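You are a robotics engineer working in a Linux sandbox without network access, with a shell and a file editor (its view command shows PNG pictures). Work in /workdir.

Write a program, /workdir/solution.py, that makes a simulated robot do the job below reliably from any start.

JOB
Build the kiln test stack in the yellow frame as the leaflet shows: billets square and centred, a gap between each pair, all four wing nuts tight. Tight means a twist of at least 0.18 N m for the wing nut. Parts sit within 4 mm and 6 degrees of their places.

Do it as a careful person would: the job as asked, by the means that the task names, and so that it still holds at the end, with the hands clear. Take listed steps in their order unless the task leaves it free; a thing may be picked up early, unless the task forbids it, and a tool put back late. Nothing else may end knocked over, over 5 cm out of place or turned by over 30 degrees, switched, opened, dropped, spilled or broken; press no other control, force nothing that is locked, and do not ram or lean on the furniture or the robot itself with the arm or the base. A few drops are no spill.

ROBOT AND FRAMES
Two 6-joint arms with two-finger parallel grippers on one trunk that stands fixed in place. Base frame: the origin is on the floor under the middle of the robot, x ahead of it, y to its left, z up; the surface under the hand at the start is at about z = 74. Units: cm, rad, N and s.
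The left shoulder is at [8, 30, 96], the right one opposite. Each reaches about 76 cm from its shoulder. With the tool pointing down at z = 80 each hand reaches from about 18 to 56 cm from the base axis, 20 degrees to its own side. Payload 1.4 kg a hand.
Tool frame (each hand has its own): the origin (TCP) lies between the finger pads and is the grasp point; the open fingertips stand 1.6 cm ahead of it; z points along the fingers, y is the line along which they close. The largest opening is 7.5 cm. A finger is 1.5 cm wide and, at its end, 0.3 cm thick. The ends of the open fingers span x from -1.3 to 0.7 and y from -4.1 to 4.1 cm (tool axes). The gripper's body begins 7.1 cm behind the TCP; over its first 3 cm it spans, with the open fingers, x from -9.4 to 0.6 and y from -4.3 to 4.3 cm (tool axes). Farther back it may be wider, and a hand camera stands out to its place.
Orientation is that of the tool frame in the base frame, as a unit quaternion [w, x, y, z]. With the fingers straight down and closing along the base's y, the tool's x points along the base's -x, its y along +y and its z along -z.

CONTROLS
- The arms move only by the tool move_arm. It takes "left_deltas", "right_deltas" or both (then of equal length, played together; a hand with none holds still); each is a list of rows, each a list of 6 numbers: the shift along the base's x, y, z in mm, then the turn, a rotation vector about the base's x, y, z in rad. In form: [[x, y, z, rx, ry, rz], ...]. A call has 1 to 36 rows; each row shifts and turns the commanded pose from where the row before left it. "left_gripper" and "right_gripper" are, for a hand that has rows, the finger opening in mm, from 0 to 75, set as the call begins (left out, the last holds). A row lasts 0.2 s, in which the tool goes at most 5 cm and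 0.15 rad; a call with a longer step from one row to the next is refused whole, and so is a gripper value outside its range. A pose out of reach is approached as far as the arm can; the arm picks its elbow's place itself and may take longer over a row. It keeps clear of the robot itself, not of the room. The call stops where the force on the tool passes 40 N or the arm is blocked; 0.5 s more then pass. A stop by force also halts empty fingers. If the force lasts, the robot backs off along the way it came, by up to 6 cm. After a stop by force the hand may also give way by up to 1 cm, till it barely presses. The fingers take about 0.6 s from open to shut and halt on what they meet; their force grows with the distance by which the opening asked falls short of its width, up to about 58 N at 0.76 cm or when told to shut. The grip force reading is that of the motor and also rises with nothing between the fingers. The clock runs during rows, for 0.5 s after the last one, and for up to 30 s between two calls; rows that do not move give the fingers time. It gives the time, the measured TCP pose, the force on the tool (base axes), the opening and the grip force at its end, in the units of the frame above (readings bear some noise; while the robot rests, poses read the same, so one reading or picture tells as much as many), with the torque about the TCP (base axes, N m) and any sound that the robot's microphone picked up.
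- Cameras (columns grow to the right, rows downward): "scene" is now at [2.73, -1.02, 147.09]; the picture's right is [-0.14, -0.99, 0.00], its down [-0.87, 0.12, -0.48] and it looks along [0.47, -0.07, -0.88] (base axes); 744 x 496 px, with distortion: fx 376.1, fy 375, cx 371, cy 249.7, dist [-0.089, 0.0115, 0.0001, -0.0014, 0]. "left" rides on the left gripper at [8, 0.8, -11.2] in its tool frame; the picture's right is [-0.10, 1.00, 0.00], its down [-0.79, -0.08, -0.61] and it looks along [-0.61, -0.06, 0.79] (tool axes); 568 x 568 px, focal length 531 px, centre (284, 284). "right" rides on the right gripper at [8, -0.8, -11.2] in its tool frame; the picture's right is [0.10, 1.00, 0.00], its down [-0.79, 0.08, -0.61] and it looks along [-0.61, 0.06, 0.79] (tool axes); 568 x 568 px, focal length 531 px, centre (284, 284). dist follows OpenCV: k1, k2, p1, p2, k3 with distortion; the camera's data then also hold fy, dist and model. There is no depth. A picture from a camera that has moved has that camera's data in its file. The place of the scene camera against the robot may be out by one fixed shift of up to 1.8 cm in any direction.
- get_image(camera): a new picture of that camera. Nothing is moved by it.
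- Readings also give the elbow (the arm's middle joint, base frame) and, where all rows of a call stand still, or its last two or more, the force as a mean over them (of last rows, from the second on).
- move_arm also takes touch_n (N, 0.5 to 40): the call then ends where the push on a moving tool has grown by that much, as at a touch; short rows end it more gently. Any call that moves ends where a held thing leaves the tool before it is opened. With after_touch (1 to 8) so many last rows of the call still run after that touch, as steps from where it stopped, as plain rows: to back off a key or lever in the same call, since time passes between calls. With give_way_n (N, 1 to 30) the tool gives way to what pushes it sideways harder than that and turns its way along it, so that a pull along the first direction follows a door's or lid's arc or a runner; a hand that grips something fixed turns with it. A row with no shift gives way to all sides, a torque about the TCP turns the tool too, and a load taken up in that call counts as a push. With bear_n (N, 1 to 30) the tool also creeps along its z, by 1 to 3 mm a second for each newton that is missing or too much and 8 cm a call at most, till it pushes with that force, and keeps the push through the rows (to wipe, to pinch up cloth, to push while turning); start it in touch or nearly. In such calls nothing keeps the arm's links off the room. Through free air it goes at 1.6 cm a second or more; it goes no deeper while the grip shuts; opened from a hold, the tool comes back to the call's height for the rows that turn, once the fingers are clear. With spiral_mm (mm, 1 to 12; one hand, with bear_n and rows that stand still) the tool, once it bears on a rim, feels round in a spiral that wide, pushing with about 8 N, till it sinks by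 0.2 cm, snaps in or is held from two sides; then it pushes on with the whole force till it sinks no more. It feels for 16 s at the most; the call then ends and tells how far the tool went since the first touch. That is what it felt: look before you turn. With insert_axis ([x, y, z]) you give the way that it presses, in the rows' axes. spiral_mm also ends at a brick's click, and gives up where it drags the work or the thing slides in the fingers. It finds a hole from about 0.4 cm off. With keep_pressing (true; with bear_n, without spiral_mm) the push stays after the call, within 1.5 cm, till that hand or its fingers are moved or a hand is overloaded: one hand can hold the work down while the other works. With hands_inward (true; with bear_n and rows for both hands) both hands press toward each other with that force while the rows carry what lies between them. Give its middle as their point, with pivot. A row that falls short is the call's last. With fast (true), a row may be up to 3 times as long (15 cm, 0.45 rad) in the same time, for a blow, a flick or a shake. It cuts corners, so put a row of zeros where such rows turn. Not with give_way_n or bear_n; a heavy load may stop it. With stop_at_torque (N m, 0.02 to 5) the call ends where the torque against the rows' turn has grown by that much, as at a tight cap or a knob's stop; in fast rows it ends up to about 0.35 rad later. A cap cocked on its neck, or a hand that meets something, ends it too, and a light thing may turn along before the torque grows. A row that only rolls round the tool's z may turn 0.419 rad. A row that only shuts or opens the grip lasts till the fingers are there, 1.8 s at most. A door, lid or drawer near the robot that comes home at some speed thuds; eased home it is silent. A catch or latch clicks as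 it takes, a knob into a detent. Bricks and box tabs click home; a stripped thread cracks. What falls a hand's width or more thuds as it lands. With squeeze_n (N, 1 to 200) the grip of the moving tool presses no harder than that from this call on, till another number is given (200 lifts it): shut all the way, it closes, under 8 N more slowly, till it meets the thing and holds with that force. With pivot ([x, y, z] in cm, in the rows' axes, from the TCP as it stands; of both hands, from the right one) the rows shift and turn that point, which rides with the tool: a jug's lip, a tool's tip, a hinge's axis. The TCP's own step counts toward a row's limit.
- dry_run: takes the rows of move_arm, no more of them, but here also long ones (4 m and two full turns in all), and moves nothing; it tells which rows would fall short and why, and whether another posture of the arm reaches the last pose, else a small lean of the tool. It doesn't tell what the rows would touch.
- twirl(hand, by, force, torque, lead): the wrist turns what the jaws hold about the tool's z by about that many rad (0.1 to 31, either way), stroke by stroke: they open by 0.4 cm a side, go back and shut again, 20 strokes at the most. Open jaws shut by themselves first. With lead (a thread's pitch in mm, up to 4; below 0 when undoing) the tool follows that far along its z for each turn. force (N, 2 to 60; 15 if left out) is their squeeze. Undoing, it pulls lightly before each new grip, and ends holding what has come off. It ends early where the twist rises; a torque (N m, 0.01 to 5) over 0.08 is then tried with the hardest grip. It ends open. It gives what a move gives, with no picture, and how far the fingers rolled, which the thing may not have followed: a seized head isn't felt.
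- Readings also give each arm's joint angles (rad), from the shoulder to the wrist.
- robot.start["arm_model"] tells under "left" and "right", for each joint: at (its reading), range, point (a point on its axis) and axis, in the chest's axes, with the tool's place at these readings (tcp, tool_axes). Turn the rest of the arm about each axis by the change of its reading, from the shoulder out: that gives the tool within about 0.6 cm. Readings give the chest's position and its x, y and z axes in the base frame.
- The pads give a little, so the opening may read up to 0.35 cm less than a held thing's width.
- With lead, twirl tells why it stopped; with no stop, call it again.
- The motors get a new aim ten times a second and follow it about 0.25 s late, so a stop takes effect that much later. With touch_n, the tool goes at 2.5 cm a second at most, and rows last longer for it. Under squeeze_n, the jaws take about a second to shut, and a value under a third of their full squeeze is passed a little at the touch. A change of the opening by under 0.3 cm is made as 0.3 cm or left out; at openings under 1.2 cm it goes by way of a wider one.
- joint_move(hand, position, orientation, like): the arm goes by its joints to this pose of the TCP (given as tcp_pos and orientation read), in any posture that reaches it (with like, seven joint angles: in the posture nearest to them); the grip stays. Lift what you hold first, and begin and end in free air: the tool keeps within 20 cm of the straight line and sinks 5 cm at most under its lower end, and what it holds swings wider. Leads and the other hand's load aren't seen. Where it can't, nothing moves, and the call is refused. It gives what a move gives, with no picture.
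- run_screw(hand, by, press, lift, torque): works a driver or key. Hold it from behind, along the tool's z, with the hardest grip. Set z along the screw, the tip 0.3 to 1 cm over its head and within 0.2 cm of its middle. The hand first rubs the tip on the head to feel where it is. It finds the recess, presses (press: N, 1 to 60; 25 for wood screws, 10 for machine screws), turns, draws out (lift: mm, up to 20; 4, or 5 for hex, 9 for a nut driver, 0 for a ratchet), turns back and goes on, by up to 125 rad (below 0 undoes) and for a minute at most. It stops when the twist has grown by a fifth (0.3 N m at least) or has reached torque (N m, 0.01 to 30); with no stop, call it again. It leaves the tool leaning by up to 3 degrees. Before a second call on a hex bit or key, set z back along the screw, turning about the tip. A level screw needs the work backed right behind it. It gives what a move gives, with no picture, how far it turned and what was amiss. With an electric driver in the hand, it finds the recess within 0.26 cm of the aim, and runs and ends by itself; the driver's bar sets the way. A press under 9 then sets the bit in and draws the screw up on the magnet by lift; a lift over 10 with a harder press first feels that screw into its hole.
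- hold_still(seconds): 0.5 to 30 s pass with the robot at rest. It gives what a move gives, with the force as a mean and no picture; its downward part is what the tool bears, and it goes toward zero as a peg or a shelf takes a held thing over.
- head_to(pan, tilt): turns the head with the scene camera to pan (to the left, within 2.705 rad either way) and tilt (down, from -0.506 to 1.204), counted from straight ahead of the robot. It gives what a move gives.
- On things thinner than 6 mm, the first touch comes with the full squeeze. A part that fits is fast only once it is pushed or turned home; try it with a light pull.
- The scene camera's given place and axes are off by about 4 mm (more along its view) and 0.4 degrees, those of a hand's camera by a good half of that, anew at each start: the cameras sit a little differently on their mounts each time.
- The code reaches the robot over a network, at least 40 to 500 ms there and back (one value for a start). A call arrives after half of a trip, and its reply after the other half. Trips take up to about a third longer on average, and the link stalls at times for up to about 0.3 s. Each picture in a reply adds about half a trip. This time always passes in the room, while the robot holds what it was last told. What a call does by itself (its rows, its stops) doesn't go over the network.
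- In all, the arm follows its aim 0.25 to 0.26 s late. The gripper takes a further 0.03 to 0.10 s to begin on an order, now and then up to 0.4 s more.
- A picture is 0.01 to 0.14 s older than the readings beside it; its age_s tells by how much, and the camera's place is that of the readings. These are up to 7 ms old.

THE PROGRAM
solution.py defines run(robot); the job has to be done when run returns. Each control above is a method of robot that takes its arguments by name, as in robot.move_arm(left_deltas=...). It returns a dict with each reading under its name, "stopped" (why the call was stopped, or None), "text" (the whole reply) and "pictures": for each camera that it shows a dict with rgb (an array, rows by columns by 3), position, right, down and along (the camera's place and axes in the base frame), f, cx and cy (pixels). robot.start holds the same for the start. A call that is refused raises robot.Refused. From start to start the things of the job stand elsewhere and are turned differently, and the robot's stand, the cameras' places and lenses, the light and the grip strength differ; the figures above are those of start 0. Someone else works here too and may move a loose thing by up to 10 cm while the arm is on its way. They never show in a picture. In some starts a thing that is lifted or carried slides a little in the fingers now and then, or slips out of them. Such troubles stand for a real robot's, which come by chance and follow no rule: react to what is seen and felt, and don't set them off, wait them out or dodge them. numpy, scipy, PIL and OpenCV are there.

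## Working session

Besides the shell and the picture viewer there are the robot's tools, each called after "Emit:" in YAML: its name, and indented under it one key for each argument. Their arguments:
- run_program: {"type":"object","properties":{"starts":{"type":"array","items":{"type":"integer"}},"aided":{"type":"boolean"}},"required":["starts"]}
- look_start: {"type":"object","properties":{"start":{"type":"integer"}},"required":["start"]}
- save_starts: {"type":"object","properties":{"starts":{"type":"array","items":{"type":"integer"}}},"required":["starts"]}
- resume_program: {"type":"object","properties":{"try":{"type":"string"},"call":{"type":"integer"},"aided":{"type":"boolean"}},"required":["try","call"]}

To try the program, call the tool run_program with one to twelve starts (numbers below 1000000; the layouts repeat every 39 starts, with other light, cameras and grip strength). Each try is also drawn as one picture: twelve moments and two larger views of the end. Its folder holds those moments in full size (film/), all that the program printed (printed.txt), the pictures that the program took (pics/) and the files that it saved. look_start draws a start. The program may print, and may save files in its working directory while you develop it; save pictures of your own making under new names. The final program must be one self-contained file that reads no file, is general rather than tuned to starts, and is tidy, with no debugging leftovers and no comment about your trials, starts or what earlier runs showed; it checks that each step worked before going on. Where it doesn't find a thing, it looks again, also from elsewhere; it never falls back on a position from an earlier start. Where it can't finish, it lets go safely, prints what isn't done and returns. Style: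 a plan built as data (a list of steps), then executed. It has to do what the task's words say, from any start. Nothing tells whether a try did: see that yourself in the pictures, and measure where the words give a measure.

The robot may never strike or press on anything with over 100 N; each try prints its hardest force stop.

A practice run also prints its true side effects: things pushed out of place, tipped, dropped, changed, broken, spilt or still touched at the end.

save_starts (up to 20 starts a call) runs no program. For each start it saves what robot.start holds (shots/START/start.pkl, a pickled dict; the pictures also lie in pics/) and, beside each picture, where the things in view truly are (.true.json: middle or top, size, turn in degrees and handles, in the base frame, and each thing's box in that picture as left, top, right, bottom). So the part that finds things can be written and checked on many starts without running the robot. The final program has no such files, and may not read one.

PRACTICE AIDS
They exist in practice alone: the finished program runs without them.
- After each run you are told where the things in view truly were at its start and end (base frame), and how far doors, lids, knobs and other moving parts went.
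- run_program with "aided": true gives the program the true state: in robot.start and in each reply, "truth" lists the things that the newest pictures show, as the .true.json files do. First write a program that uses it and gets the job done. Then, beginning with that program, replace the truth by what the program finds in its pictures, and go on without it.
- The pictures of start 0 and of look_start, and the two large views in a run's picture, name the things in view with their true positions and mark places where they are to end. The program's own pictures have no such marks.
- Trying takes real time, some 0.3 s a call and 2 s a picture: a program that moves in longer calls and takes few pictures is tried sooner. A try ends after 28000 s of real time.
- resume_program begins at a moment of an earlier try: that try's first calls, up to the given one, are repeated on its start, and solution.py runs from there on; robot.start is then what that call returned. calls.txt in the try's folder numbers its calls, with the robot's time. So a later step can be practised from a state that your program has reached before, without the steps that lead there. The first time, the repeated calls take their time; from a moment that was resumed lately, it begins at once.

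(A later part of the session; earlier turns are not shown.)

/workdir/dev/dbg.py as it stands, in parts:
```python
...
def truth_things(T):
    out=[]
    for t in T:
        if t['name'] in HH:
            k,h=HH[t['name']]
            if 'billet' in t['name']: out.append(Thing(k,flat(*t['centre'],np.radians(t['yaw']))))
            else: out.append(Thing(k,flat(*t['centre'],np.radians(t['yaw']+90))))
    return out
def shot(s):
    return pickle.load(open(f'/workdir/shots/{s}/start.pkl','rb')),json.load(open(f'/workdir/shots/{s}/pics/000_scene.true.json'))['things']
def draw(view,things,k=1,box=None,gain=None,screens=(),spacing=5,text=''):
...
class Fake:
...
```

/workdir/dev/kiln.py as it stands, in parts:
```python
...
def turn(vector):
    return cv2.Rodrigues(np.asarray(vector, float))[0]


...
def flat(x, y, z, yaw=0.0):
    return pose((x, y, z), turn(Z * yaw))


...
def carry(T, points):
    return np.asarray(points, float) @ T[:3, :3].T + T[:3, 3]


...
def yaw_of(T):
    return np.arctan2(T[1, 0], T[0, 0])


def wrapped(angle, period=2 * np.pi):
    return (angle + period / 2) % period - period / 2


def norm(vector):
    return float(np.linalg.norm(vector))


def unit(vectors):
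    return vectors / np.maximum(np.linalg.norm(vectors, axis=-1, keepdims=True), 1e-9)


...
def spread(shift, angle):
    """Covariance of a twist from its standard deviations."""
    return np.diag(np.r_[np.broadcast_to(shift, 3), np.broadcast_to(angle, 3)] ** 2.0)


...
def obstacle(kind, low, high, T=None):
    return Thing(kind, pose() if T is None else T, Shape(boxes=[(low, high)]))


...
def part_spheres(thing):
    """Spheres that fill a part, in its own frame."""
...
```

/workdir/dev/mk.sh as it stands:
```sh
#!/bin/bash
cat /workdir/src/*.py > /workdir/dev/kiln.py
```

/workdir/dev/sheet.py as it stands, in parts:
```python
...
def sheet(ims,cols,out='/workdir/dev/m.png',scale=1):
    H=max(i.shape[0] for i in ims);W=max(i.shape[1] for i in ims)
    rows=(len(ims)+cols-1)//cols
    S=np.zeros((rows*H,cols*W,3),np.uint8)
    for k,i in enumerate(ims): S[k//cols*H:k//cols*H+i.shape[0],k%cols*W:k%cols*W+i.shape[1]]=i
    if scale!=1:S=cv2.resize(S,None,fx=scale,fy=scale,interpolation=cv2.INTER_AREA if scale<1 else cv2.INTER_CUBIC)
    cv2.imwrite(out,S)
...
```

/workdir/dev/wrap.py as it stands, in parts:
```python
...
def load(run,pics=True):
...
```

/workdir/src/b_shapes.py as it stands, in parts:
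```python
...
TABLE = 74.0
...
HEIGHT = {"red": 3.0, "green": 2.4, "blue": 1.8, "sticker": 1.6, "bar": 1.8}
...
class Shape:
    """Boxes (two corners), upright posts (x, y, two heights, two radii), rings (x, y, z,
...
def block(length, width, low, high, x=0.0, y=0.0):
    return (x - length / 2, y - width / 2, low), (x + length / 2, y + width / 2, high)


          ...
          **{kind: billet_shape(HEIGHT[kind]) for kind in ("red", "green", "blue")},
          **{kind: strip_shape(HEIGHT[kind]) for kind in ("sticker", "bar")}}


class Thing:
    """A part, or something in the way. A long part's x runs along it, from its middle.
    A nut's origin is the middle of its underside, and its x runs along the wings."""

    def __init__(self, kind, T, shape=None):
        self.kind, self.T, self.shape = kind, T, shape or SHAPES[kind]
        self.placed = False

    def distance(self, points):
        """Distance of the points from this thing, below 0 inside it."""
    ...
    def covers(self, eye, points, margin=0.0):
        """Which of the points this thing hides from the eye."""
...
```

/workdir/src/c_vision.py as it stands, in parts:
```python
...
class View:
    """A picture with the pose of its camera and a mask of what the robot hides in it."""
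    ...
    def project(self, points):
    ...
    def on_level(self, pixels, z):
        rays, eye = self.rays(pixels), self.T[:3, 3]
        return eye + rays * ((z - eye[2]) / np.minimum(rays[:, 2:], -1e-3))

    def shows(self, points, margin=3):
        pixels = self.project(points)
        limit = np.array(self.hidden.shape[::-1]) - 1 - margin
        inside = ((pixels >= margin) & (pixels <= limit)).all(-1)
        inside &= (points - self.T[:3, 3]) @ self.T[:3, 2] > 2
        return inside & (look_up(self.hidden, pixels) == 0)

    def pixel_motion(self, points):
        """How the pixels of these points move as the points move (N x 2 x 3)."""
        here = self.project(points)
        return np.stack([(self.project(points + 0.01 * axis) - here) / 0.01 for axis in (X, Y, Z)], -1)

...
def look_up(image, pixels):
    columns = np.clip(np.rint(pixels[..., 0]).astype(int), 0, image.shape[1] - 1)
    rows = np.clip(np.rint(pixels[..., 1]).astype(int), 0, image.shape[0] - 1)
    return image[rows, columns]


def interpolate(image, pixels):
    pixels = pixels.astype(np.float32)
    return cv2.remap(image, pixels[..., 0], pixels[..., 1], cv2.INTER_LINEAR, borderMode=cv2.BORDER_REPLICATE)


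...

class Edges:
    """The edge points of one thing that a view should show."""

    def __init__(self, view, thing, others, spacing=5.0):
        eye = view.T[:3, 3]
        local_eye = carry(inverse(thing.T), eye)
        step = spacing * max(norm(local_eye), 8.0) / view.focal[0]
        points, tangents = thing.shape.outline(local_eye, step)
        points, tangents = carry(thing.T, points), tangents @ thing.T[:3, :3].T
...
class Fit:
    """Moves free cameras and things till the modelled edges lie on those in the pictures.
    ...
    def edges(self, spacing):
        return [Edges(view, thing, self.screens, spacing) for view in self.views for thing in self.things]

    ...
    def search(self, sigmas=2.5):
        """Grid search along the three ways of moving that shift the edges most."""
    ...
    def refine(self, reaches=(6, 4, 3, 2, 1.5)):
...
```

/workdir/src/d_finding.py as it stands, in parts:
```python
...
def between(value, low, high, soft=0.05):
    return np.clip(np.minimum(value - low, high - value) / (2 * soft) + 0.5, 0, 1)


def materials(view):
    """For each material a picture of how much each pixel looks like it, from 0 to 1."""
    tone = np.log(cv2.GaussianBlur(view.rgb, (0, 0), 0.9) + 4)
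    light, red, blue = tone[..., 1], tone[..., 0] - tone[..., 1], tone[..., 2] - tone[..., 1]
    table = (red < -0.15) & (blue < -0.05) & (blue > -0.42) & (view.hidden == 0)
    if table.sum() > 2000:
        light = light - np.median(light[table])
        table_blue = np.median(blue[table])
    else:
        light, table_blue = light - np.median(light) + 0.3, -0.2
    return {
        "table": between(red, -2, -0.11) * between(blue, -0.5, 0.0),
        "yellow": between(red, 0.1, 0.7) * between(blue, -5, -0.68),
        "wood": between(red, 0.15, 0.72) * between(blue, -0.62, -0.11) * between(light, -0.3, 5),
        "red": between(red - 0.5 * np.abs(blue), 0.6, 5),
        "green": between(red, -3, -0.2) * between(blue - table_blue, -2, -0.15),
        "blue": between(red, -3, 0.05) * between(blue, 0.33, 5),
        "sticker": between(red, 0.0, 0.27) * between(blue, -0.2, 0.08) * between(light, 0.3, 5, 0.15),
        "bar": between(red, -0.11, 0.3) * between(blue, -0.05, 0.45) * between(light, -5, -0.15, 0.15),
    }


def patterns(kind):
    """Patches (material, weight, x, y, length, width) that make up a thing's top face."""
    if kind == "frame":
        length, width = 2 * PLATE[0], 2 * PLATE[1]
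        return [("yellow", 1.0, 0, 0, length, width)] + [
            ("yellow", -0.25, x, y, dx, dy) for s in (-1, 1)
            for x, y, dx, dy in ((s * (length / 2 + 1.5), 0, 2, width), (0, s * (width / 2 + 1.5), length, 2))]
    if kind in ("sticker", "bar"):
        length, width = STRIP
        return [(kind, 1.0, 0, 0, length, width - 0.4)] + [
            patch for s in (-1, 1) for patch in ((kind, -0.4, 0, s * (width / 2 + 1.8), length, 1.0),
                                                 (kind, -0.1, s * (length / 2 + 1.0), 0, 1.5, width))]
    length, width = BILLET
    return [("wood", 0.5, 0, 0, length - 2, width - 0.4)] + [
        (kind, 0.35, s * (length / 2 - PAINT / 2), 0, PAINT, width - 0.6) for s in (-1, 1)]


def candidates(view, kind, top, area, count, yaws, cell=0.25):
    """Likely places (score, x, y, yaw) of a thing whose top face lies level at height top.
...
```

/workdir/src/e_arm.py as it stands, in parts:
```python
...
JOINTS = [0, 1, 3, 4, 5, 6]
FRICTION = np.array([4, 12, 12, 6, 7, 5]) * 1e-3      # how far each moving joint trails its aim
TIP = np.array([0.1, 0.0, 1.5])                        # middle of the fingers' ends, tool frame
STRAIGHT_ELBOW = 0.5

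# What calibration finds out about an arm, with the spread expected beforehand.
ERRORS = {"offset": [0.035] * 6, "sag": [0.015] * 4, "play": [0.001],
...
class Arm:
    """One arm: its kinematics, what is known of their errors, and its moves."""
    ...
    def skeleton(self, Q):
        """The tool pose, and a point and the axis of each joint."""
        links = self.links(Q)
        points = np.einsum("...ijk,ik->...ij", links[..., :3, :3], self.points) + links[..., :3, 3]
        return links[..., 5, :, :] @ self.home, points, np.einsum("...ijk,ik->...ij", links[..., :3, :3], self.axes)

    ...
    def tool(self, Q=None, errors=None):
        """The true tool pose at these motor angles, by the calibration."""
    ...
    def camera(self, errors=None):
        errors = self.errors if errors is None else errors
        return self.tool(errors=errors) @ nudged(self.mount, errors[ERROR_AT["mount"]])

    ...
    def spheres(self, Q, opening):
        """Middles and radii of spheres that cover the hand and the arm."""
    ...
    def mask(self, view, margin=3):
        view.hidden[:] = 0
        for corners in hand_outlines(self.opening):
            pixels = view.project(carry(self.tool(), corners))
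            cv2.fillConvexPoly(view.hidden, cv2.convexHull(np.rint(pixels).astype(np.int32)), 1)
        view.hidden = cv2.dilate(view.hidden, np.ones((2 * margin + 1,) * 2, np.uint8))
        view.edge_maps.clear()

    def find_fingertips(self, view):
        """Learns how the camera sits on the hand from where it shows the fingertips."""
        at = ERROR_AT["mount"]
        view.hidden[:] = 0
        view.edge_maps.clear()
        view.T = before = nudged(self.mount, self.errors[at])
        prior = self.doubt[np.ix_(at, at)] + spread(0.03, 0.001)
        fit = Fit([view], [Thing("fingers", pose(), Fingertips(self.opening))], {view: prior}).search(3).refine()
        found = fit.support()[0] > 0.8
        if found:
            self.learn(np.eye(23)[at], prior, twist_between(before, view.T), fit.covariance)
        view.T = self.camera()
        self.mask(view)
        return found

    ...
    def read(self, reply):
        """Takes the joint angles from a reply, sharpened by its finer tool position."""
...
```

```bash
cd /workdir; python3 - <<'E'
import re
s=open('src/d_finding.py').read()
s=s.rstrip('\n')+'''


def overlaps(thing, others):
    middles = carry(thing.T, part_spheres(thing)[:, :3])
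    return any(other.distance(middles).min() < 0.2 for other in others)


def find_long_parts(view, kind, count, known, area):
    """Up to count parts of a kind that lie flat on the table, by colour and then by edges."""
    found = []
    yaws = np.arange(0, np.pi, np.pi / 60)
    for score, x, y, yaw in candidates(view, kind, TABLE + HEIGHT[kind], area, count + 4, yaws, cell=1 / 3):
        part = Thing(kind, flat(x, y, TABLE + HEIGHT[kind] / 2, yaw))
        fit = Fit([view], [part], {part: sliding(part, 1.0, 0.4, 0.04)}, known, spacing=3).search().refine()
        support, points = fit.support()
        if score > 0.15 and support > 0.4 and points > 20:
            found.append((score + support, part))
    parts = []
    for _, part in sorted(found, key=lambda entry: -entry[0]):
        if len(parts) < count and not overlaps(part, [*known, *parts]):
            parts.append(part)
    return parts


def table_plan(view, known, cell=0.25):
    """A plan of the table top: its points, their colours, and which are bare table or hidden."""
    gx, gy = np.meshgrid(np.arange(12, 95, cell), np.arange(-90, 90, cell), indexing="ij")
    ground = np.dstack([gx, gy, np.full_like(gx, TABLE)])
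    covered = np.zeros_like(view.hidden)
    for thing in known:
        for solid in thing.shape.solids:
            view.paint(covered, carry(thing.T, list(itertools.product(*solid.T))))
    pixels = view.project(ground)
    seen = view.shows(ground, 0) & (look_up(cv2.dilate(covered, np.ones((7, 7), np.uint8)), pixels) == 0)
    bare = seen & (interpolate(materials(view)["table"].astype(np.float32), pixels) > 0.5)
    return ground, interpolate(view.smooth, pixels), bare, seen


def find_nuts(view, count, known, cell=0.25):
    """Small spots that differ from the bare table all around them."""
    ground, colours, bare, seen = table_plan(view, known, cell)

    def mean(values, where, size):
        where = where.astype(np.float32)
        weight = cv2.blur(where, (int(size / cell) | 1,) * 2)
        return cv2.blur(values.astype(np.float32) * where, (int(size / cell) | 1,) * 2) / np.maximum(weight, 1e-3), weight

    tone = np.log(colours + 6)
    usual = np.dstack([mean(tone[..., i], bare, 11)[0] for i in range(3)])
    change = tone - usual
    odd = np.clip(np.maximum(change[..., 0] - change[..., 1], change[..., 0] / 2) / 0.25 - 0.3, 0, 1)
    (inner, inner_seen), (outer, outer_seen) = mean(odd, seen, 4), mean(odd, seen, 10)
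    around = (100 * outer * outer_seen - 16 * inner * inner_seen) / np.maximum(100 * outer_seen - 16 * inner_seen, 1)
    score = (inner * inner_seen - 1.5 * around) * (mean(bare, seen, 10)[0] > 0.6) * (outer_seen > 0.25)
    nuts = []
    while len(nuts) < count and score.max() > 0.05:
        at = np.unravel_index(score.argmax(), score.shape)
        near = np.linalg.norm(ground - ground[at], axis=2)
        weight = odd * seen * (near < 3)
        middle = (ground * weight[..., None]).sum((0, 1)) / weight.sum()
        x, y, _ = view.on_level(view.project(middle), TABLE + 1.0)[0]
        nuts.append(Thing("nut", flat(x, y, TABLE), NUT_ANY_WAY))
        nuts[-1].score = score[at]
        score[near < 3.5] = 0
    return nuts


def find_leaflet(view, frame):
    """The space taken by the leaflet, which leans back from its foot behind the frame."""
    _, labels, stats, _ = cv2.connectedComponentsWithStats(cv2.morphologyEx(
        (materials(view)["paper"] > 0.5).astype(np.uint8), cv2.MORPH_OPEN, np.ones((3, 3), np.uint8)))
    for label in 1 + np.argsort(-stats[1:, cv2.CC_STAT_AREA])[:6]:
        ground = view.on_level(np.argwhere(labels == label)[:, ::-1], TABLE)
        foot = np.percentile(ground[:, 0], 1)
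        low, high = np.percentile(ground[ground[:, 0] < foot + 6, 1], (0.5, 99.5))
        if 20 < high - low < 60 and 15 < foot - frame.T[0, 3] < 50 and low - 20 < frame.T[1, 3] < high + 20:
            return obstacle("leaflet", (foot - 0.5, low - 1, TABLE), (foot + 12, high + 1, TABLE + 29))
    return None


'''
s=s.replace('''        "bar": between''','''        "paper": between(red, -0.11, 0.13) * between(blue, -0.15, 0.25) * between(light, 0.45, 5, 0.15),
        "bar": between''')
open('src/d_finding.py','w').write(s)
s=open('src/c_vision.py').read()
s=s.replace('''    def pixel_motion(self''','''    def paint(self, mask, corners):
        """Marks in a mask what the convex body with these corners covers."""
        if ((corners - self.T[:3, 3]) @ self.T[:3, 2]).max() > 1:
            cv2.fillConvexPoly(mask, cv2.convexHull(np.rint(self.project(corners)).astype(np.int32)), 1)

    def pixel_motion(self''')
s=s.replace('''class Edges:''','''def sliding(thing, along, across, angle):
    """Covariance of a thing that may slide and turn on a level support."""
    axes = np.kron(np.eye(2), turn(Z * yaw_of(thing.T)))
    return axes @ spread((along, across, 0), (0, 0, angle)) @ axes.T


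class Edges:''')
open('src/c_vision.py','w').write(s)
s=open('src/b_shapes.py').read()
s=s.replace('''class Thing:''','''NUT_ANY_WAY = Shape(boxes=[block(3.6, 3.6, 0, 2.2)])


class Thing:''',1)
s=s.replace('''("sticker", "bar")}}


NUT_ANY''','''("sticker", "bar")}}
NUT_ANY''')
open('src/b_shapes.py','w').write(s)
s=open('src/e_arm.py').read()
s=s.replace('''            pixels = view.project(carry(self.tool(), corners))
            cv2.fillConvexPoly(view.hidden, cv2.convexHull(np.rint(pixels).astype(np.int32)), 1)
''','''            view.paint(view.hidden, carry(self.tool(), corners))
''')
s=s.replace('''    def find_fingertips(''','''    def hide_in(self, view):
        """Marks what this arm hides from the scene camera."""
        middles, radii = self.spheres(self.q, self.opening)
        points = self.skeleton(self.q)[1]
        cube = np.array(list(itertools.product((-0.85, 0.85), repeat=3)))
        for middle, radius in zip(middles, radii):
            view.paint(view.hidden, middle + radius * cube)
        for ends in (points[0:2], points[1:3], points[2:4], points[3:5]):
            view.paint(view.hidden, (ends[:, None] + 5 * cube).reshape(-1, 3))

    def find_fingertips(''')
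s=s.replace("FRICTION = np.array([4, 12, 12, 6, 7, 5]) * 1e-3      #","FRICTION = np.array([4, 11, 7, 5.5, 6.5, 5]) * 1e-3   #")
open('src/e_arm.py','w').write(s)
E
bash dev/mk.sh; cd dev; cat > p6.py <<'E'
from dbg import *
FR=pickle.load(open('FR.pkl','rb')); ims=[]
def one(s):
    S,tr=shot(s); v=View(S['pictures']['scene']); t0=time.time()
    for h in('left','right'): Arm(Fake(S),h).hide_in(v)
    top=np.array([(x,y,89.6) for x in np.linspace(-9,14.2,6) for y in np.linspace(-44,44,12)]); v.paint(v.hidden,top)
    sc,x,y,yaw=candidates(v,'frame',TABLE+1,(42,0,35),1,np.arange(-.4,.41,.1))[0]
    F=Thing('frame',flat(x,y,TABLE,yaw))
    f=Fit([v],[F],{F:sliding(F,1.5,1.5,.08),v:spread((0,0,.8),.007)},spacing=3).search().refine()
    known=[F]; leaf=find_leaflet(v,F); o='' if leaf else 'NOLEAF'
    if leaf: known.append(leaf); o+=str((leaf.shape.boxes[0,:,:2]-F.T[:2,3]).round(0).ravel())
    T=truth_things(tr); sh=F.T[:3,3]-[round((F.T[0,3]-3)/5)*5+3,round(F.T[1,3]/5)*5,74]
    for k,n in(('red',2),('green',2),('blue',2),('sticker',4),('bar',2)):
        P=find_long_parts(v,k,n,known,(48,0,68)); known+=P
        for t in T:
            if t.kind!=k: continue
            d=min([norm(p.T[:3,3]-sh-t.T[:3,3])+10*abs(wrapped(yaw_of(p.T)-yaw_of(t.T),np.pi)) for p in P]+[99])
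            vis=v.shows(carry(t.T,[(x,0,1) for x in np.linspace(-10,10,11)])).mean()
            if d>1 and vis>.5: o+=f' miss {k} {d:.1f} vis{vis:.1f};'
        for p in P:
            if min(norm(p.T[:3,3]-sh-t.T[:3,3]) for t in T if t.kind==k)>3: o+=f' false {k};'
    N=find_nuts(v,6,known); TN=[np.array(t['centre']) for t in tr if t['name']=='wing nut']
    o+=' nuts '+' '.join('%.2f/%.1f'%(n.score,min(norm((n.T[:3,3]-sh-c)[:2]) for c in TN)) for n in N)+' vis %d'%v.shows(np.array(TN)).sum()
    print(s,'%.0fs'%(time.time()-t0),o,flush=True)
    return draw(v,[k for k in known if k is not leaf]+N,spacing=3)
if __name__=='__main__':
    ims=[one(s) for s in eval(sys.argv[1])]
    sheet(ims[:4],2)
E
python3 p6.py 'range(8)'
```

```text
0 2s [ 28. -14.  40.  16.] miss bar 1.2 vis1.0; nuts 0.39/27.1 0.32/0.1 0.28/0.3 0.14/21.2 0.09/17.6 0.07/40.4 vis 2
1 1s [ 24. -20.  36.  20.] nuts 0.31/0.3 0.25/0.5 0.21/9.6 0.14/0.2 0.12/15.9 0.08/34.7 vis 3
2 1s [ 29. -15.  41.  31.] nuts 0.35/18.2 0.31/0.5 0.26/7.9 0.25/11.0 0.21/7.0 0.20/9.8 vis 1
3 1s [ 29. -23.  42.  23.] nuts 0.27/0.3 0.19/6.0 0.19/16.6 0.15/1.1 0.12/37.9 0.12/0.4 vis 3
4 1s NOLEAF miss red 1.1 vis1.0; miss blue 1.2 vis0.8; false sticker; miss bar 12.6 vis0.8; false bar; nuts 0.63/0.3 0.46/0.4 0.37/0.4 0.31/40.5 0.29/30.9 0.21/1.0 vis 4
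5 1s NOLEAF false sticker; nuts 0.46/0.2 0.39/38.2 0.39/37.1 0.37/37.4 0.34/39.0 0.32/37.5 vis 1
6 1s [ 28. -27.  41.  16.] nuts 0.33/0.1 0.33/0.4 0.32/0.1 0.30/54.5 0.27/49.3 0.26/49.6 vis 3
7 1s [ 26. -24.  38.  22.] nuts 0.71/28.9 0.28/0.3 0.23/0.3 0.16/37.2 0.15/27.4 0.09/22.3 vis 2
```

View /workdir/dev/m.png

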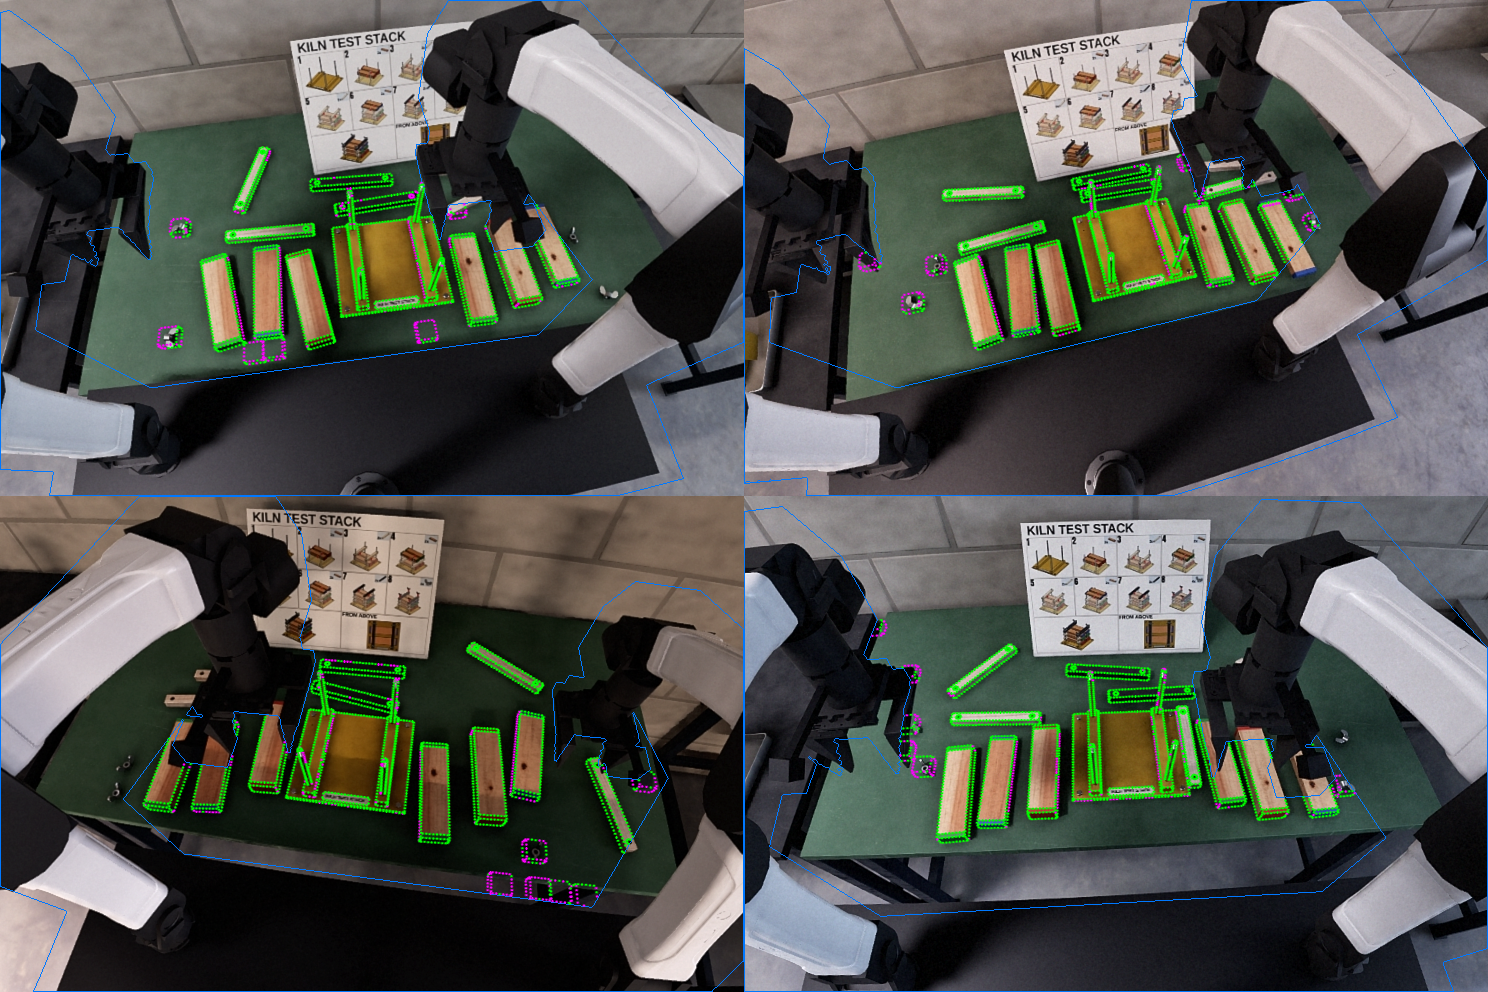

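```bash
cd /workdir; python3 - <<'E'
s=open('src/d_finding.py').read()
a=s.index('def table_plan'); b=s.index('def find_leaflet')
s=s[:a]+'''class TablePlan:
    """The table top as the scene camera shows it, on a grid."""

    CELL = 0.25

    def __init__(self, view, known):
        self.view = view
        gx, gy = np.meshgrid(np.arange(12, 95, self.CELL), np.arange(-95, 95, self.CELL), indexing="ij")
        self.ground = np.dstack([gx, gy, np.full_like(gx, TABLE)])
        covered = np.zeros_like(view.hidden)
        for thing in known:
            for solid in thing.shape.solids:
                view.paint(covered, carry(thing.T, list(itertools.product(*solid.T))))
        pixels = view.project(self.ground)
        self.colours = interpolate(view.smooth, pixels)
        self.seen = view.shows(self.ground, 0) & (look_up(cv2.dilate(covered, np.ones((5, 5), np.uint8)), pixels) == 0)
        green = self.seen & (interpolate(materials(view)["table"].astype(np.float32), pixels) > 0.5)
        green = cv2.morphologyEx(green.astype(np.uint8), cv2.MORPH_OPEN, np.ones((9, 9), np.uint8))
        _, labels, stats, _ = cv2.connectedComponentsWithStats(green)
        pieces = 1 + np.flatnonzero(stats[1:, cv2.CC_STAT_AREA] > 0.15 * stats[1:, cv2.CC_STAT_AREA].max())
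        cells = np.argwhere(np.isin(labels, pieces))
        self.low, self.high = (self.ground[tuple(np.percentile(cells, p, 0).astype(int))][:2] for p in (0.05, 99.95))

    def on_table(self, points, margin=0.0):
        return ((points[..., :2] > self.low + margin) & (points[..., :2] < self.high - margin)).all(-1)

    def mean(self, values, where, size):
        window = (int(size / self.CELL) | 1,) * 2
        share = cv2.blur(where.astype(np.float32), window)
        return cv2.blur((values * where).astype(np.float32), window) / np.maximum(share, 1e-3)

    def spots(self):
        """Small spots that stand out from the table around them: (score, place), the best first."""
        seen = self.seen & self.on_table(self.ground, 1.0)
        tone = np.log(self.colours + 6)
        change = np.zeros_like(tone)
        plain = seen
        for _ in range(2):
            change = tone - np.dstack([self.mean(tone[..., i], plain, 7) for i in range(3)])
            plain = seen & (np.abs(change).max(2) < 0.2)
        bright = np.maximum(change[..., 0], 2 * (change[..., 0] - change[..., 1]))
        odd = np.clip(bright / 0.4 - 0.4, 0, 1) + 0.3 * np.clip(-change[..., 1] / 0.3 - 0.5, 0, 1)
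        odd *= seen & (self.mean(plain, seen, 7) > 0.3)
        inner, outer = (self.mean(odd, np.ones_like(seen), size) * size ** 2 for size in (4, 9))
        score = inner - 0.6 * (outer - inner)
        found = []
        while len(found) < 8 and score.max() > 0.4:
            at = np.unravel_index(score.argmax(), score.shape)
            near = np.linalg.norm(self.ground - self.ground[at], axis=2)
            middle = np.average(self.ground[near < 3], 0, odd[near < 3])
            found.append((float(score[at]), self.view.on_level(self.view.project(middle), TABLE + 1.0)[0]))
            score[near < 3.5] = 0
        return found


'''+s[b:]
s=s.replace('between(blue, -0.15, 0.25) * between(light, 0.45, 5, 0.15)','between(blue, -0.15, 0.3) * between(light, 0.2, 5, 0.15)')
open('src/d_finding.py','w').write(s)
s=open('src/e_arm.py').read()
a=s.index('        cube = np.array'); b=s.index('    def find_fingertips')
s=s[:a]+'''        links = [(a + (b - a) * share, 4.2) for a, b in zip(points, points[1:5]) for share in np.linspace(0, 1, 9)]
        for middle, radius in [*zip(middles[:-6], radii + 0.5), *links]:
            view.paint(view.hidden, middle + radius * BALL)

'''+s[b:]
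s=s.replace('''STRAIGHT_ELBOW = 0.5
''','''STRAIGHT_ELBOW = 0.5
BALL = unit(np.array(list(itertools.product((-1.0, 0.0, 1.0), repeat=3))))
''')
open('src/e_arm.py','w').write(s)
s=open('dev/p6.py').read()
a=s.index('    N=find_nuts'); b=s.index('    print(s,')
s=s[:a]+'''    tp=TablePlan(v,known); sp=tp.spots(); TN=[np.array(t['centre']) for t in tr if t['name']=='wing nut']
    N=[Thing('nut',flat(*p[:2],74),NUT_ANY_WAY) for _,p in sp]
    ds=[(c,min(norm((p-sh-c2)[:2]) for c2 in TN)) for c,p in sp]
    o+=' T %s'%np.r_[tp.low-F.T[:2,3],tp.high-F.T[:2,3]].round(0)+' nuts '+' '.join(('%.1f' if d<1.5 else '(%.1f)')%c for c,d in ds[:5])+' vis %d'%v.shows(np.array(TN),8).sum()
'''+s[b:]
s=s.replace("if d>1 and","if d>1.5 and")
open('dev/p6.py','w').write(s)
E
bash dev/mk.sh; cd dev; python3 p6.py '[4,5,2,6]+list(range(7,39))'
```

```text
4 2s NOLEAF false sticker; miss bar 12.6 vis0.8; false bar; T [-14. -62.  50.  64.] nuts 7.7 6.5 (5.6) 4.8 (4.4) vis 4
5 2s NOLEAF false sticker; T [-20. -64.  50.  52.] nuts (11.8) (8.4) 8.0 (5.7) (5.7) vis 2
2 2s [ 29. -15.  41.  31.] T [-21. -64.  50.  54.] nuts (8.5) 7.9 (6.9) 5.8 5.8 vis 3
6 2s [ 28. -27.  41.  16.] miss bar 16.3 vis0.5; false bar; T [-21. -57.  49.  64.] nuts (7.0) 6.6 6.4 6.3 6.1 vis 4
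7 2s [ 26. -24.  38.  22.] T [-21. -56.  50.  64.] nuts (10.4) 6.0 (5.8) 5.0 (2.5) vis 2
8 2s NOLEAF false sticker; T [-21. -55.  49.  65.] nuts (8.1) (7.5) (5.7) (5.7) (4.8) vis 3
9 2s [ 28. -30.  40.  13.] miss sticker 7.9 vis0.6; T [-18.   3.  49.  64.] nuts (6.0) 3.6 3.0 (1.8) (1.5) vis 3
10 2s [ 29. -13.  41.  32.] miss bar 1.6 vis1.0; T [-14. -53.  49.  64.] nuts (9.2) (6.9) (6.3) 5.6 (3.2) vis 3
11 2s NOLEAF false sticker; false sticker; miss bar 6.1 vis0.6; miss bar 7.8 vis0.5; false bar; false bar; T [-20. -58.  11.  54.] nuts (7.0) 6.7 5.9 (4.1) (2.6) vis 2
12 2s NOLEAF T [-21. -64.  47.  64.] nuts 7.1 (4.8) 4.7 (4.6) 4.2 vis 4
13 2s [ 29. -22.  42.  24.] T [-19. -58.  50.  64.] nuts 8.6 6.8 5.5 5.4 (4.9) vis 4
14 2s NOLEAF false sticker; false sticker; T [-21. -52.  49.  64.] nuts 6.3 5.6 (5.5) (4.7) (4.7) vis 4
15 2s [ 27. -28.  40.  16.] T [-21. -24.  47.  64.] nuts (7.5) 5.9 3.4 (1.4) (1.3) vis 3
16 2s [ 26. -25.  38.  21.] T [-19. -23.  49.  65.] nuts 6.4 3.3 (2.5) (2.0) (1.2) vis 4
17 2s [ 25. -22.  38.  24.] T [-14. -64.  50.  64.] nuts (6.2) 6.1 5.9 3.5 (3.0) vis 4
18 2s NOLEAF miss bar 33.2 vis0.5; false bar; T [-19. -32.  50.  65.] nuts (8.5) (7.6) 6.2 (4.9) (4.5) vis 4
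19 2s NOLEAF T [-19. -22.  49.  64.] nuts (10.2) (5.9) 4.0 (3.8) (3.5) vis 4
20 2s [ 28. -25.  41.  21.] false sticker; false bar; T [-21. -52.  46.  64.] nuts (12.6) 6.5 4.8 4.2 3.6 vis 4
21 2s [ 26. -27.  38.  19.] false sticker; miss bar 2.8 vis0.9; miss bar 13.5 vis0.5; false bar; T [-21. -63.  49.  50.] nuts (7.6) (6.1) (5.7) 4.8 4.2 vis 3
22 2s [ 27. -14.  40.  32.] T [-14. -53.  50.  64.] nuts (6.1) 5.9 5.6 (4.0) 3.4 vis 4
23 2s NOLEAF false sticker; T [-20.   8.  47.  65.] nuts 7.0 5.3 (4.7) (2.5) (2.4) vis 3
24 2s [ 25. -17.  38.  25.] T [-21. -55.  50.  64.] nuts 6.3 (3.8) 3.7 (3.6) (2.9) vis 3
25 2s [ 27. -19.  39.  11.] T [-19.  11.  50.  64.] nuts 3.6 3.5 (1.3) (1.3) (1.3) vis 4
26 2s [ 27. -18.  39.  27.] T [-21. -59.  47.  65.] nuts 6.9 (6.9) 5.7 (5.3) (3.9) vis 4
27 2s [ 26. -19.  39.  18.] T [-19. -59.  50.  64.] nuts 6.3 5.9 4.2 (3.1) (2.8) vis 4
28 2s [28. -8. 40. 18.] miss red 10.2 vis0.9; false red; miss green 44.7 vis0.6; false green; miss blue 61.0 vis1.0; false sticker; miss bar 10.0 vis0.7; false bar; T [-13. -53.  49.  64.] nuts (7.4) (5.6) (4.6) 4.4 3.9 vis 3
29 2s [ 25. -22.  37.  22.] T [-19. -54.  50.  64.] nuts 7.1 (5.7) 5.1 5.0 (4.3) vis 4
30 2s [ 25. -19.  38.  26.] T [-14. -61.  50.  64.] nuts 6.3 4.3 3.8 3.7 (3.3) vis 4
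31 2s [ 29. -28.  41.  17.] T [-20. -61.  50.  64.] nuts 5.7 (5.0) (5.0) (3.6) (3.2) vis 3
32 2s [ 27. -18.  40.  27.] false sticker; T [-20. -39.  50.  64.] nuts 9.7 5.5 (4.1) (2.4) (2.3) vis 3
33 2s [ 28. -24.  40.  22.] T [-21. -55.  49.  64.] nuts (9.8) 8.4 5.9 (3.6) (3.5) vis 4
34 2s [ 28. -18.  41.  10.] T [-19. -53.  49.  64.] nuts (10.8) (10.6) 6.4 (5.5) (5.3) vis 4
35 2s [ 28. -15.  41.  16.] miss bar 12.3 vis0.6; false bar; T [-19. -64.  27.  55.] nuts (10.6) 5.8 5.5 (4.8) 4.1 vis 4
36 2s [ 27. -15.  40.  31.] T [-19. -64.  50.  64.] nuts (6.5) (5.4) (5.2) (3.8) (3.6) vis 3
37 2s NOLEAF T [-21. -59.  48.  65.] nuts 7.6 6.2 (5.2) 4.6 (4.1) vis 3
38 2s [ 28. -31.  41.  13.] T [-19. -64.  49.  54.] nuts 6.3 6.2 4.1 3.4 (2.1) vis 3
```

View /workdir/dev/m.png

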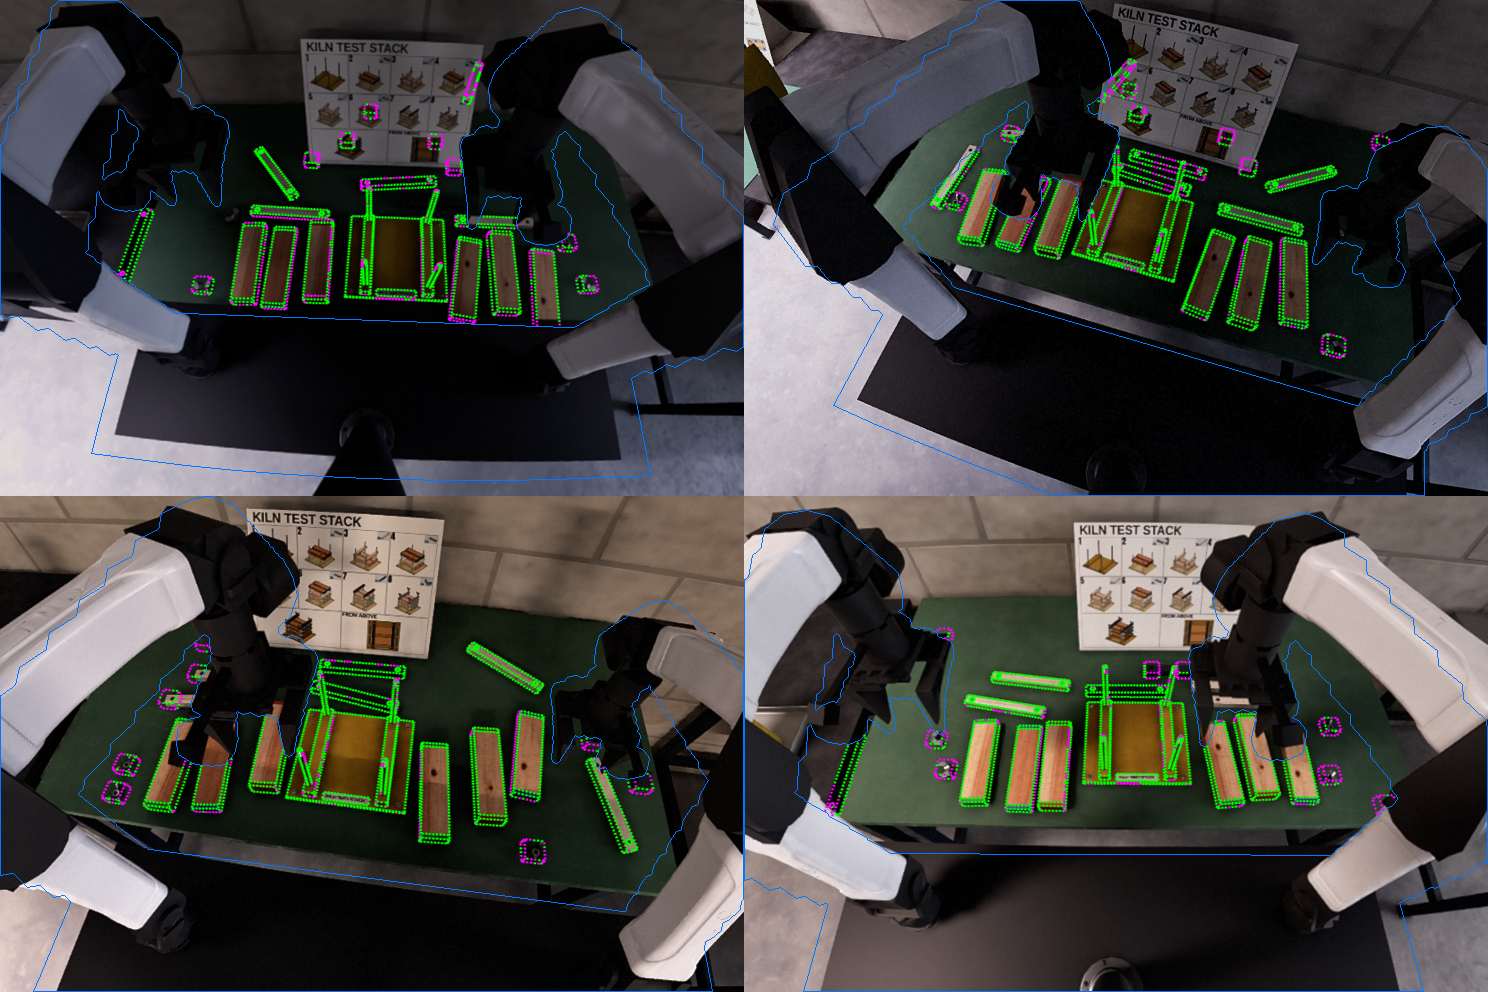

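```bash
cd /workdir; python3 - <<'E'
s=open('src/d_finding.py').read()
b=s.index('def find_leaflet')
s=s[:b]+'''def find_leaflet(view, frame):
    """The space taken by the leaflet, which leans back from its foot behind the frame."""
    x, y, _ = frame.T[:3, 3]
    score, x, y, _ = candidates(view, "leaflet", TABLE, (x + 33, y, 20), 1, [0.0], cell=0.5)[0]
    return obstacle("leaflet", (x - 0.5, y - 23, TABLE), (x + 12, y + 23, TABLE + 29)) if score > 0.2 else None


'''
s=s.replace('''    if kind in ("sticker", "bar"):
        length''','''    if kind == "leaflet":
        return [("paper", 0.5, 1, 0, 2, 42), ("paper", 0.5, 5, 0, 10, 46), ("paper", -0.8, -1.5, 0, 2, 42)]
    if kind in ("sticker", "bar"):
        length''')
s=s.replace('between(red, -0.11, 0.13) * between(blue, -0.15, 0.3) * between(light, 0.2, 5, 0.15)','between(red, -0.11, 0.3) * between(light, -0.3, 5, 0.15)')
s=s.replace('pieces = 1 + np.flatnonzero(stats[1:, cv2.CC_STAT_AREA] > 0.15 * stats[1:, cv2.CC_STAT_AREA].max())','pieces = 1 + np.flatnonzero(stats[1:, cv2.CC_STAT_AREA] * self.CELL ** 2 > 60)')
s=s.replace('''def find_long_parts(view, kind, count, known, area):''','''def find_long_parts(view, kind, count, known, area, table):''')
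s=s.replace('''        if score > 0.15 and support > 0.4 and points > 20:''','''        ends = carry(part.T, [(-9, 0, 0), (0, 0, 0), (9, 0, 0)])
        if score > 0.15 and support > 0.4 and points > 20 and table.on_table(ends, 2).sum() >= 2:''')
open('src/d_finding.py','w').write(s)
s=open('dev/p6.py').read()
s=s.replace("    T=truth_things","    tp=TablePlan(v,known)\n    T=truth_things").replace("(48,0,68))","(48,0,68),tp)").replace("vis>.5","vis>.8")
s=s.replace("+' nuts '+' '.join(('%.1f' if d<1.5 else '(%.1f)')%c for c,d in ds[:5])+' vis %d'%v.shows(np.array(TN),8).sum()","+' nuts '+' '.join('%.0f'%c for c,d in ds if d<1.5)+' /%d'%v.shows(np.array(TN),8).sum()")
open('dev/p6.py','w').write(s)
E
bash dev/mk.sh; cd dev; python3 p6.py '[28,21,11,18]+[i for i in range(39) if i not in(28,21,11,18)]'
```

```text
28 2s [ 27. -27.  40.  19.] false green; T [-14. -53.  49.  64.] nuts 4 4 4 /3
21 2s [ 25. -28.  38.  18.] miss bar 2.8 vis0.9; T [-21. -64.  49.  50.] nuts 5 4 /3
11 2s [ 22. -14.  34.  32.] T [-21. -58.  11.  54.] nuts 7 6 /2
18 2s [ 26. -16.  38.  30.] T [-19. -55.  50.  65.] nuts 6 6 5 3 /4
0 2s [ 27. -15.  40.  31.] miss sticker 29.9 vis1.0; T [-19. -53.  50.  64.] nuts 7 6 5 4 /4
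1 2s [ 24. -25.  36.  21.] false sticker; T [-19. -56.  49.  64.] nuts 6 6 4 /3
2 2s [ 28. -31.  41.  15.] miss sticker 46.0 vis1.0; T [-21. -64.  49.  54.] nuts 8 6 6 /3
3 2s [ 29. -23.  42.  23.] T [-21. -58.  46.  65.] nuts 7 6 4 3 /4
4 2s [ 27. -20.  40.  26.] T [-14. -62.  50.  64.] nuts 8 6 5 /4
5 2s [ 25. -26.  38.  20.] T [-20. -64.  50.  52.] nuts 8 4 /2
6 2s [ 27. -29.  40.  17.] T [-21. -57.  49.  64.] nuts 7 6 6 6 /4
7 2s [ 26. -24.  38.  22.] T [-21. -61.  50.  64.] nuts 6 5 /2
8 2s [ 26. -22.  39.  24.] T [-21. -63.  49.  65.] nuts 3 3 /3
9 2s [ 27. -32.  39.  14.] T [-18. -58.  49.  64.] nuts 7 4 3 /3
10 2s [ 28. -14.  40.  32.] miss bar 1.6 vis1.0; T [-14. -53.  49.  64.] nuts 6 2 2 /3
12 2s [ 24. -28.  36.  18.] T [-21. -64.  47.  64.] nuts 7 5 4 3 /4
13 2s [ 28. -22.  41.  24.] T [-19. -58.  50.  64.] nuts 9 7 5 5 /4
14 2s [ 26. -20.  38.  26.] false sticker; T [-21. -52.  49.  64.] nuts 6 6 4 /4
15 2s [ 27. -28.  40.  18.] T [-21. -50.  47.  64.] nuts 7 6 3 /3
16 2s [ 24. -25.  36.  21.] T [-19. -60.  50.  65.] nuts 6 6 3 3 /4
17 2s [ 24. -23.  37.  23.] T [-14. -64.  50.  64.] nuts 6 6 3 2 /4
19 2s [ 24. -28.  36.  18.] T [-19. -63.  49.  64.] nuts 6 4 2 2 /4
20 2s [ 27. -25.  40.  22.] T [-21. -52.  46.  64.] nuts 7 5 4 4 /4
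22 2s [ 27. -13.  39.  32.] T [-14. -64.  50.  64.] nuts 6 6 3 3 /4
23 2s [ 25. -28.  38.  18.] T [-20. -59.  47.  64.] nuts 7 5 5 /3
24 2s [ 25. -20.  37.  26.] T [-21. -55.  50.  64.] nuts 6 4 3 /3
25 2s [ 50. -12.  62.  34.] false sticker; T [-19. -51.  50.  64.] nuts 6 5 4 3 /4
26 2s [ 26. -18.  39.  28.] T [-21. -59.  47.  65.] nuts 7 6 4 3 /4
27 2s [ 26. -27.  38.  19.] T [-19. -59.  50.  64.] nuts 6 6 4 /4
29 2s [ 24. -23.  37.  23.] T [-19. -54.  50.  64.] nuts 7 5 5 4 /4
30 2s [ 25. -20.  37.  26.] T [-14. -61.  50.  64.] nuts 6 4 4 4 /4
31 2s [ 28. -28.  41.  18.] T [-20. -61.  50.  64.] nuts 6 3 3 /3
32 2s [ 26. -18.  38.  28.] T [-20. -61.  50.  64.] nuts 10 6 4 /3
33 2s [ 27. -24.  40.  22.] T [-21. -55.  49.  64.] nuts 8 6 3 3 /4
34 2s [ 50. -12.  62.  34.] false sticker; T [-19. -53.  49.  64.] nuts 6 4 4 4 /4
35 2s [ 28. -16.  40.  31.] T [-19. -64.  27.  55.] nuts 6 6 4 4 /4
36 2s [ 26. -15.  39.  31.] T [-19. -64.  50.  64.] nuts 3 3 /3
37 2s [ 28. -22.  41.  24.] T [-21. -59.  48.  65.] nuts 8 6 5 3 /3
38 2s [ 28. -32.  40.  14.] T [-19. -64.  49.  54.] nuts 6 6 4 3 /3
```

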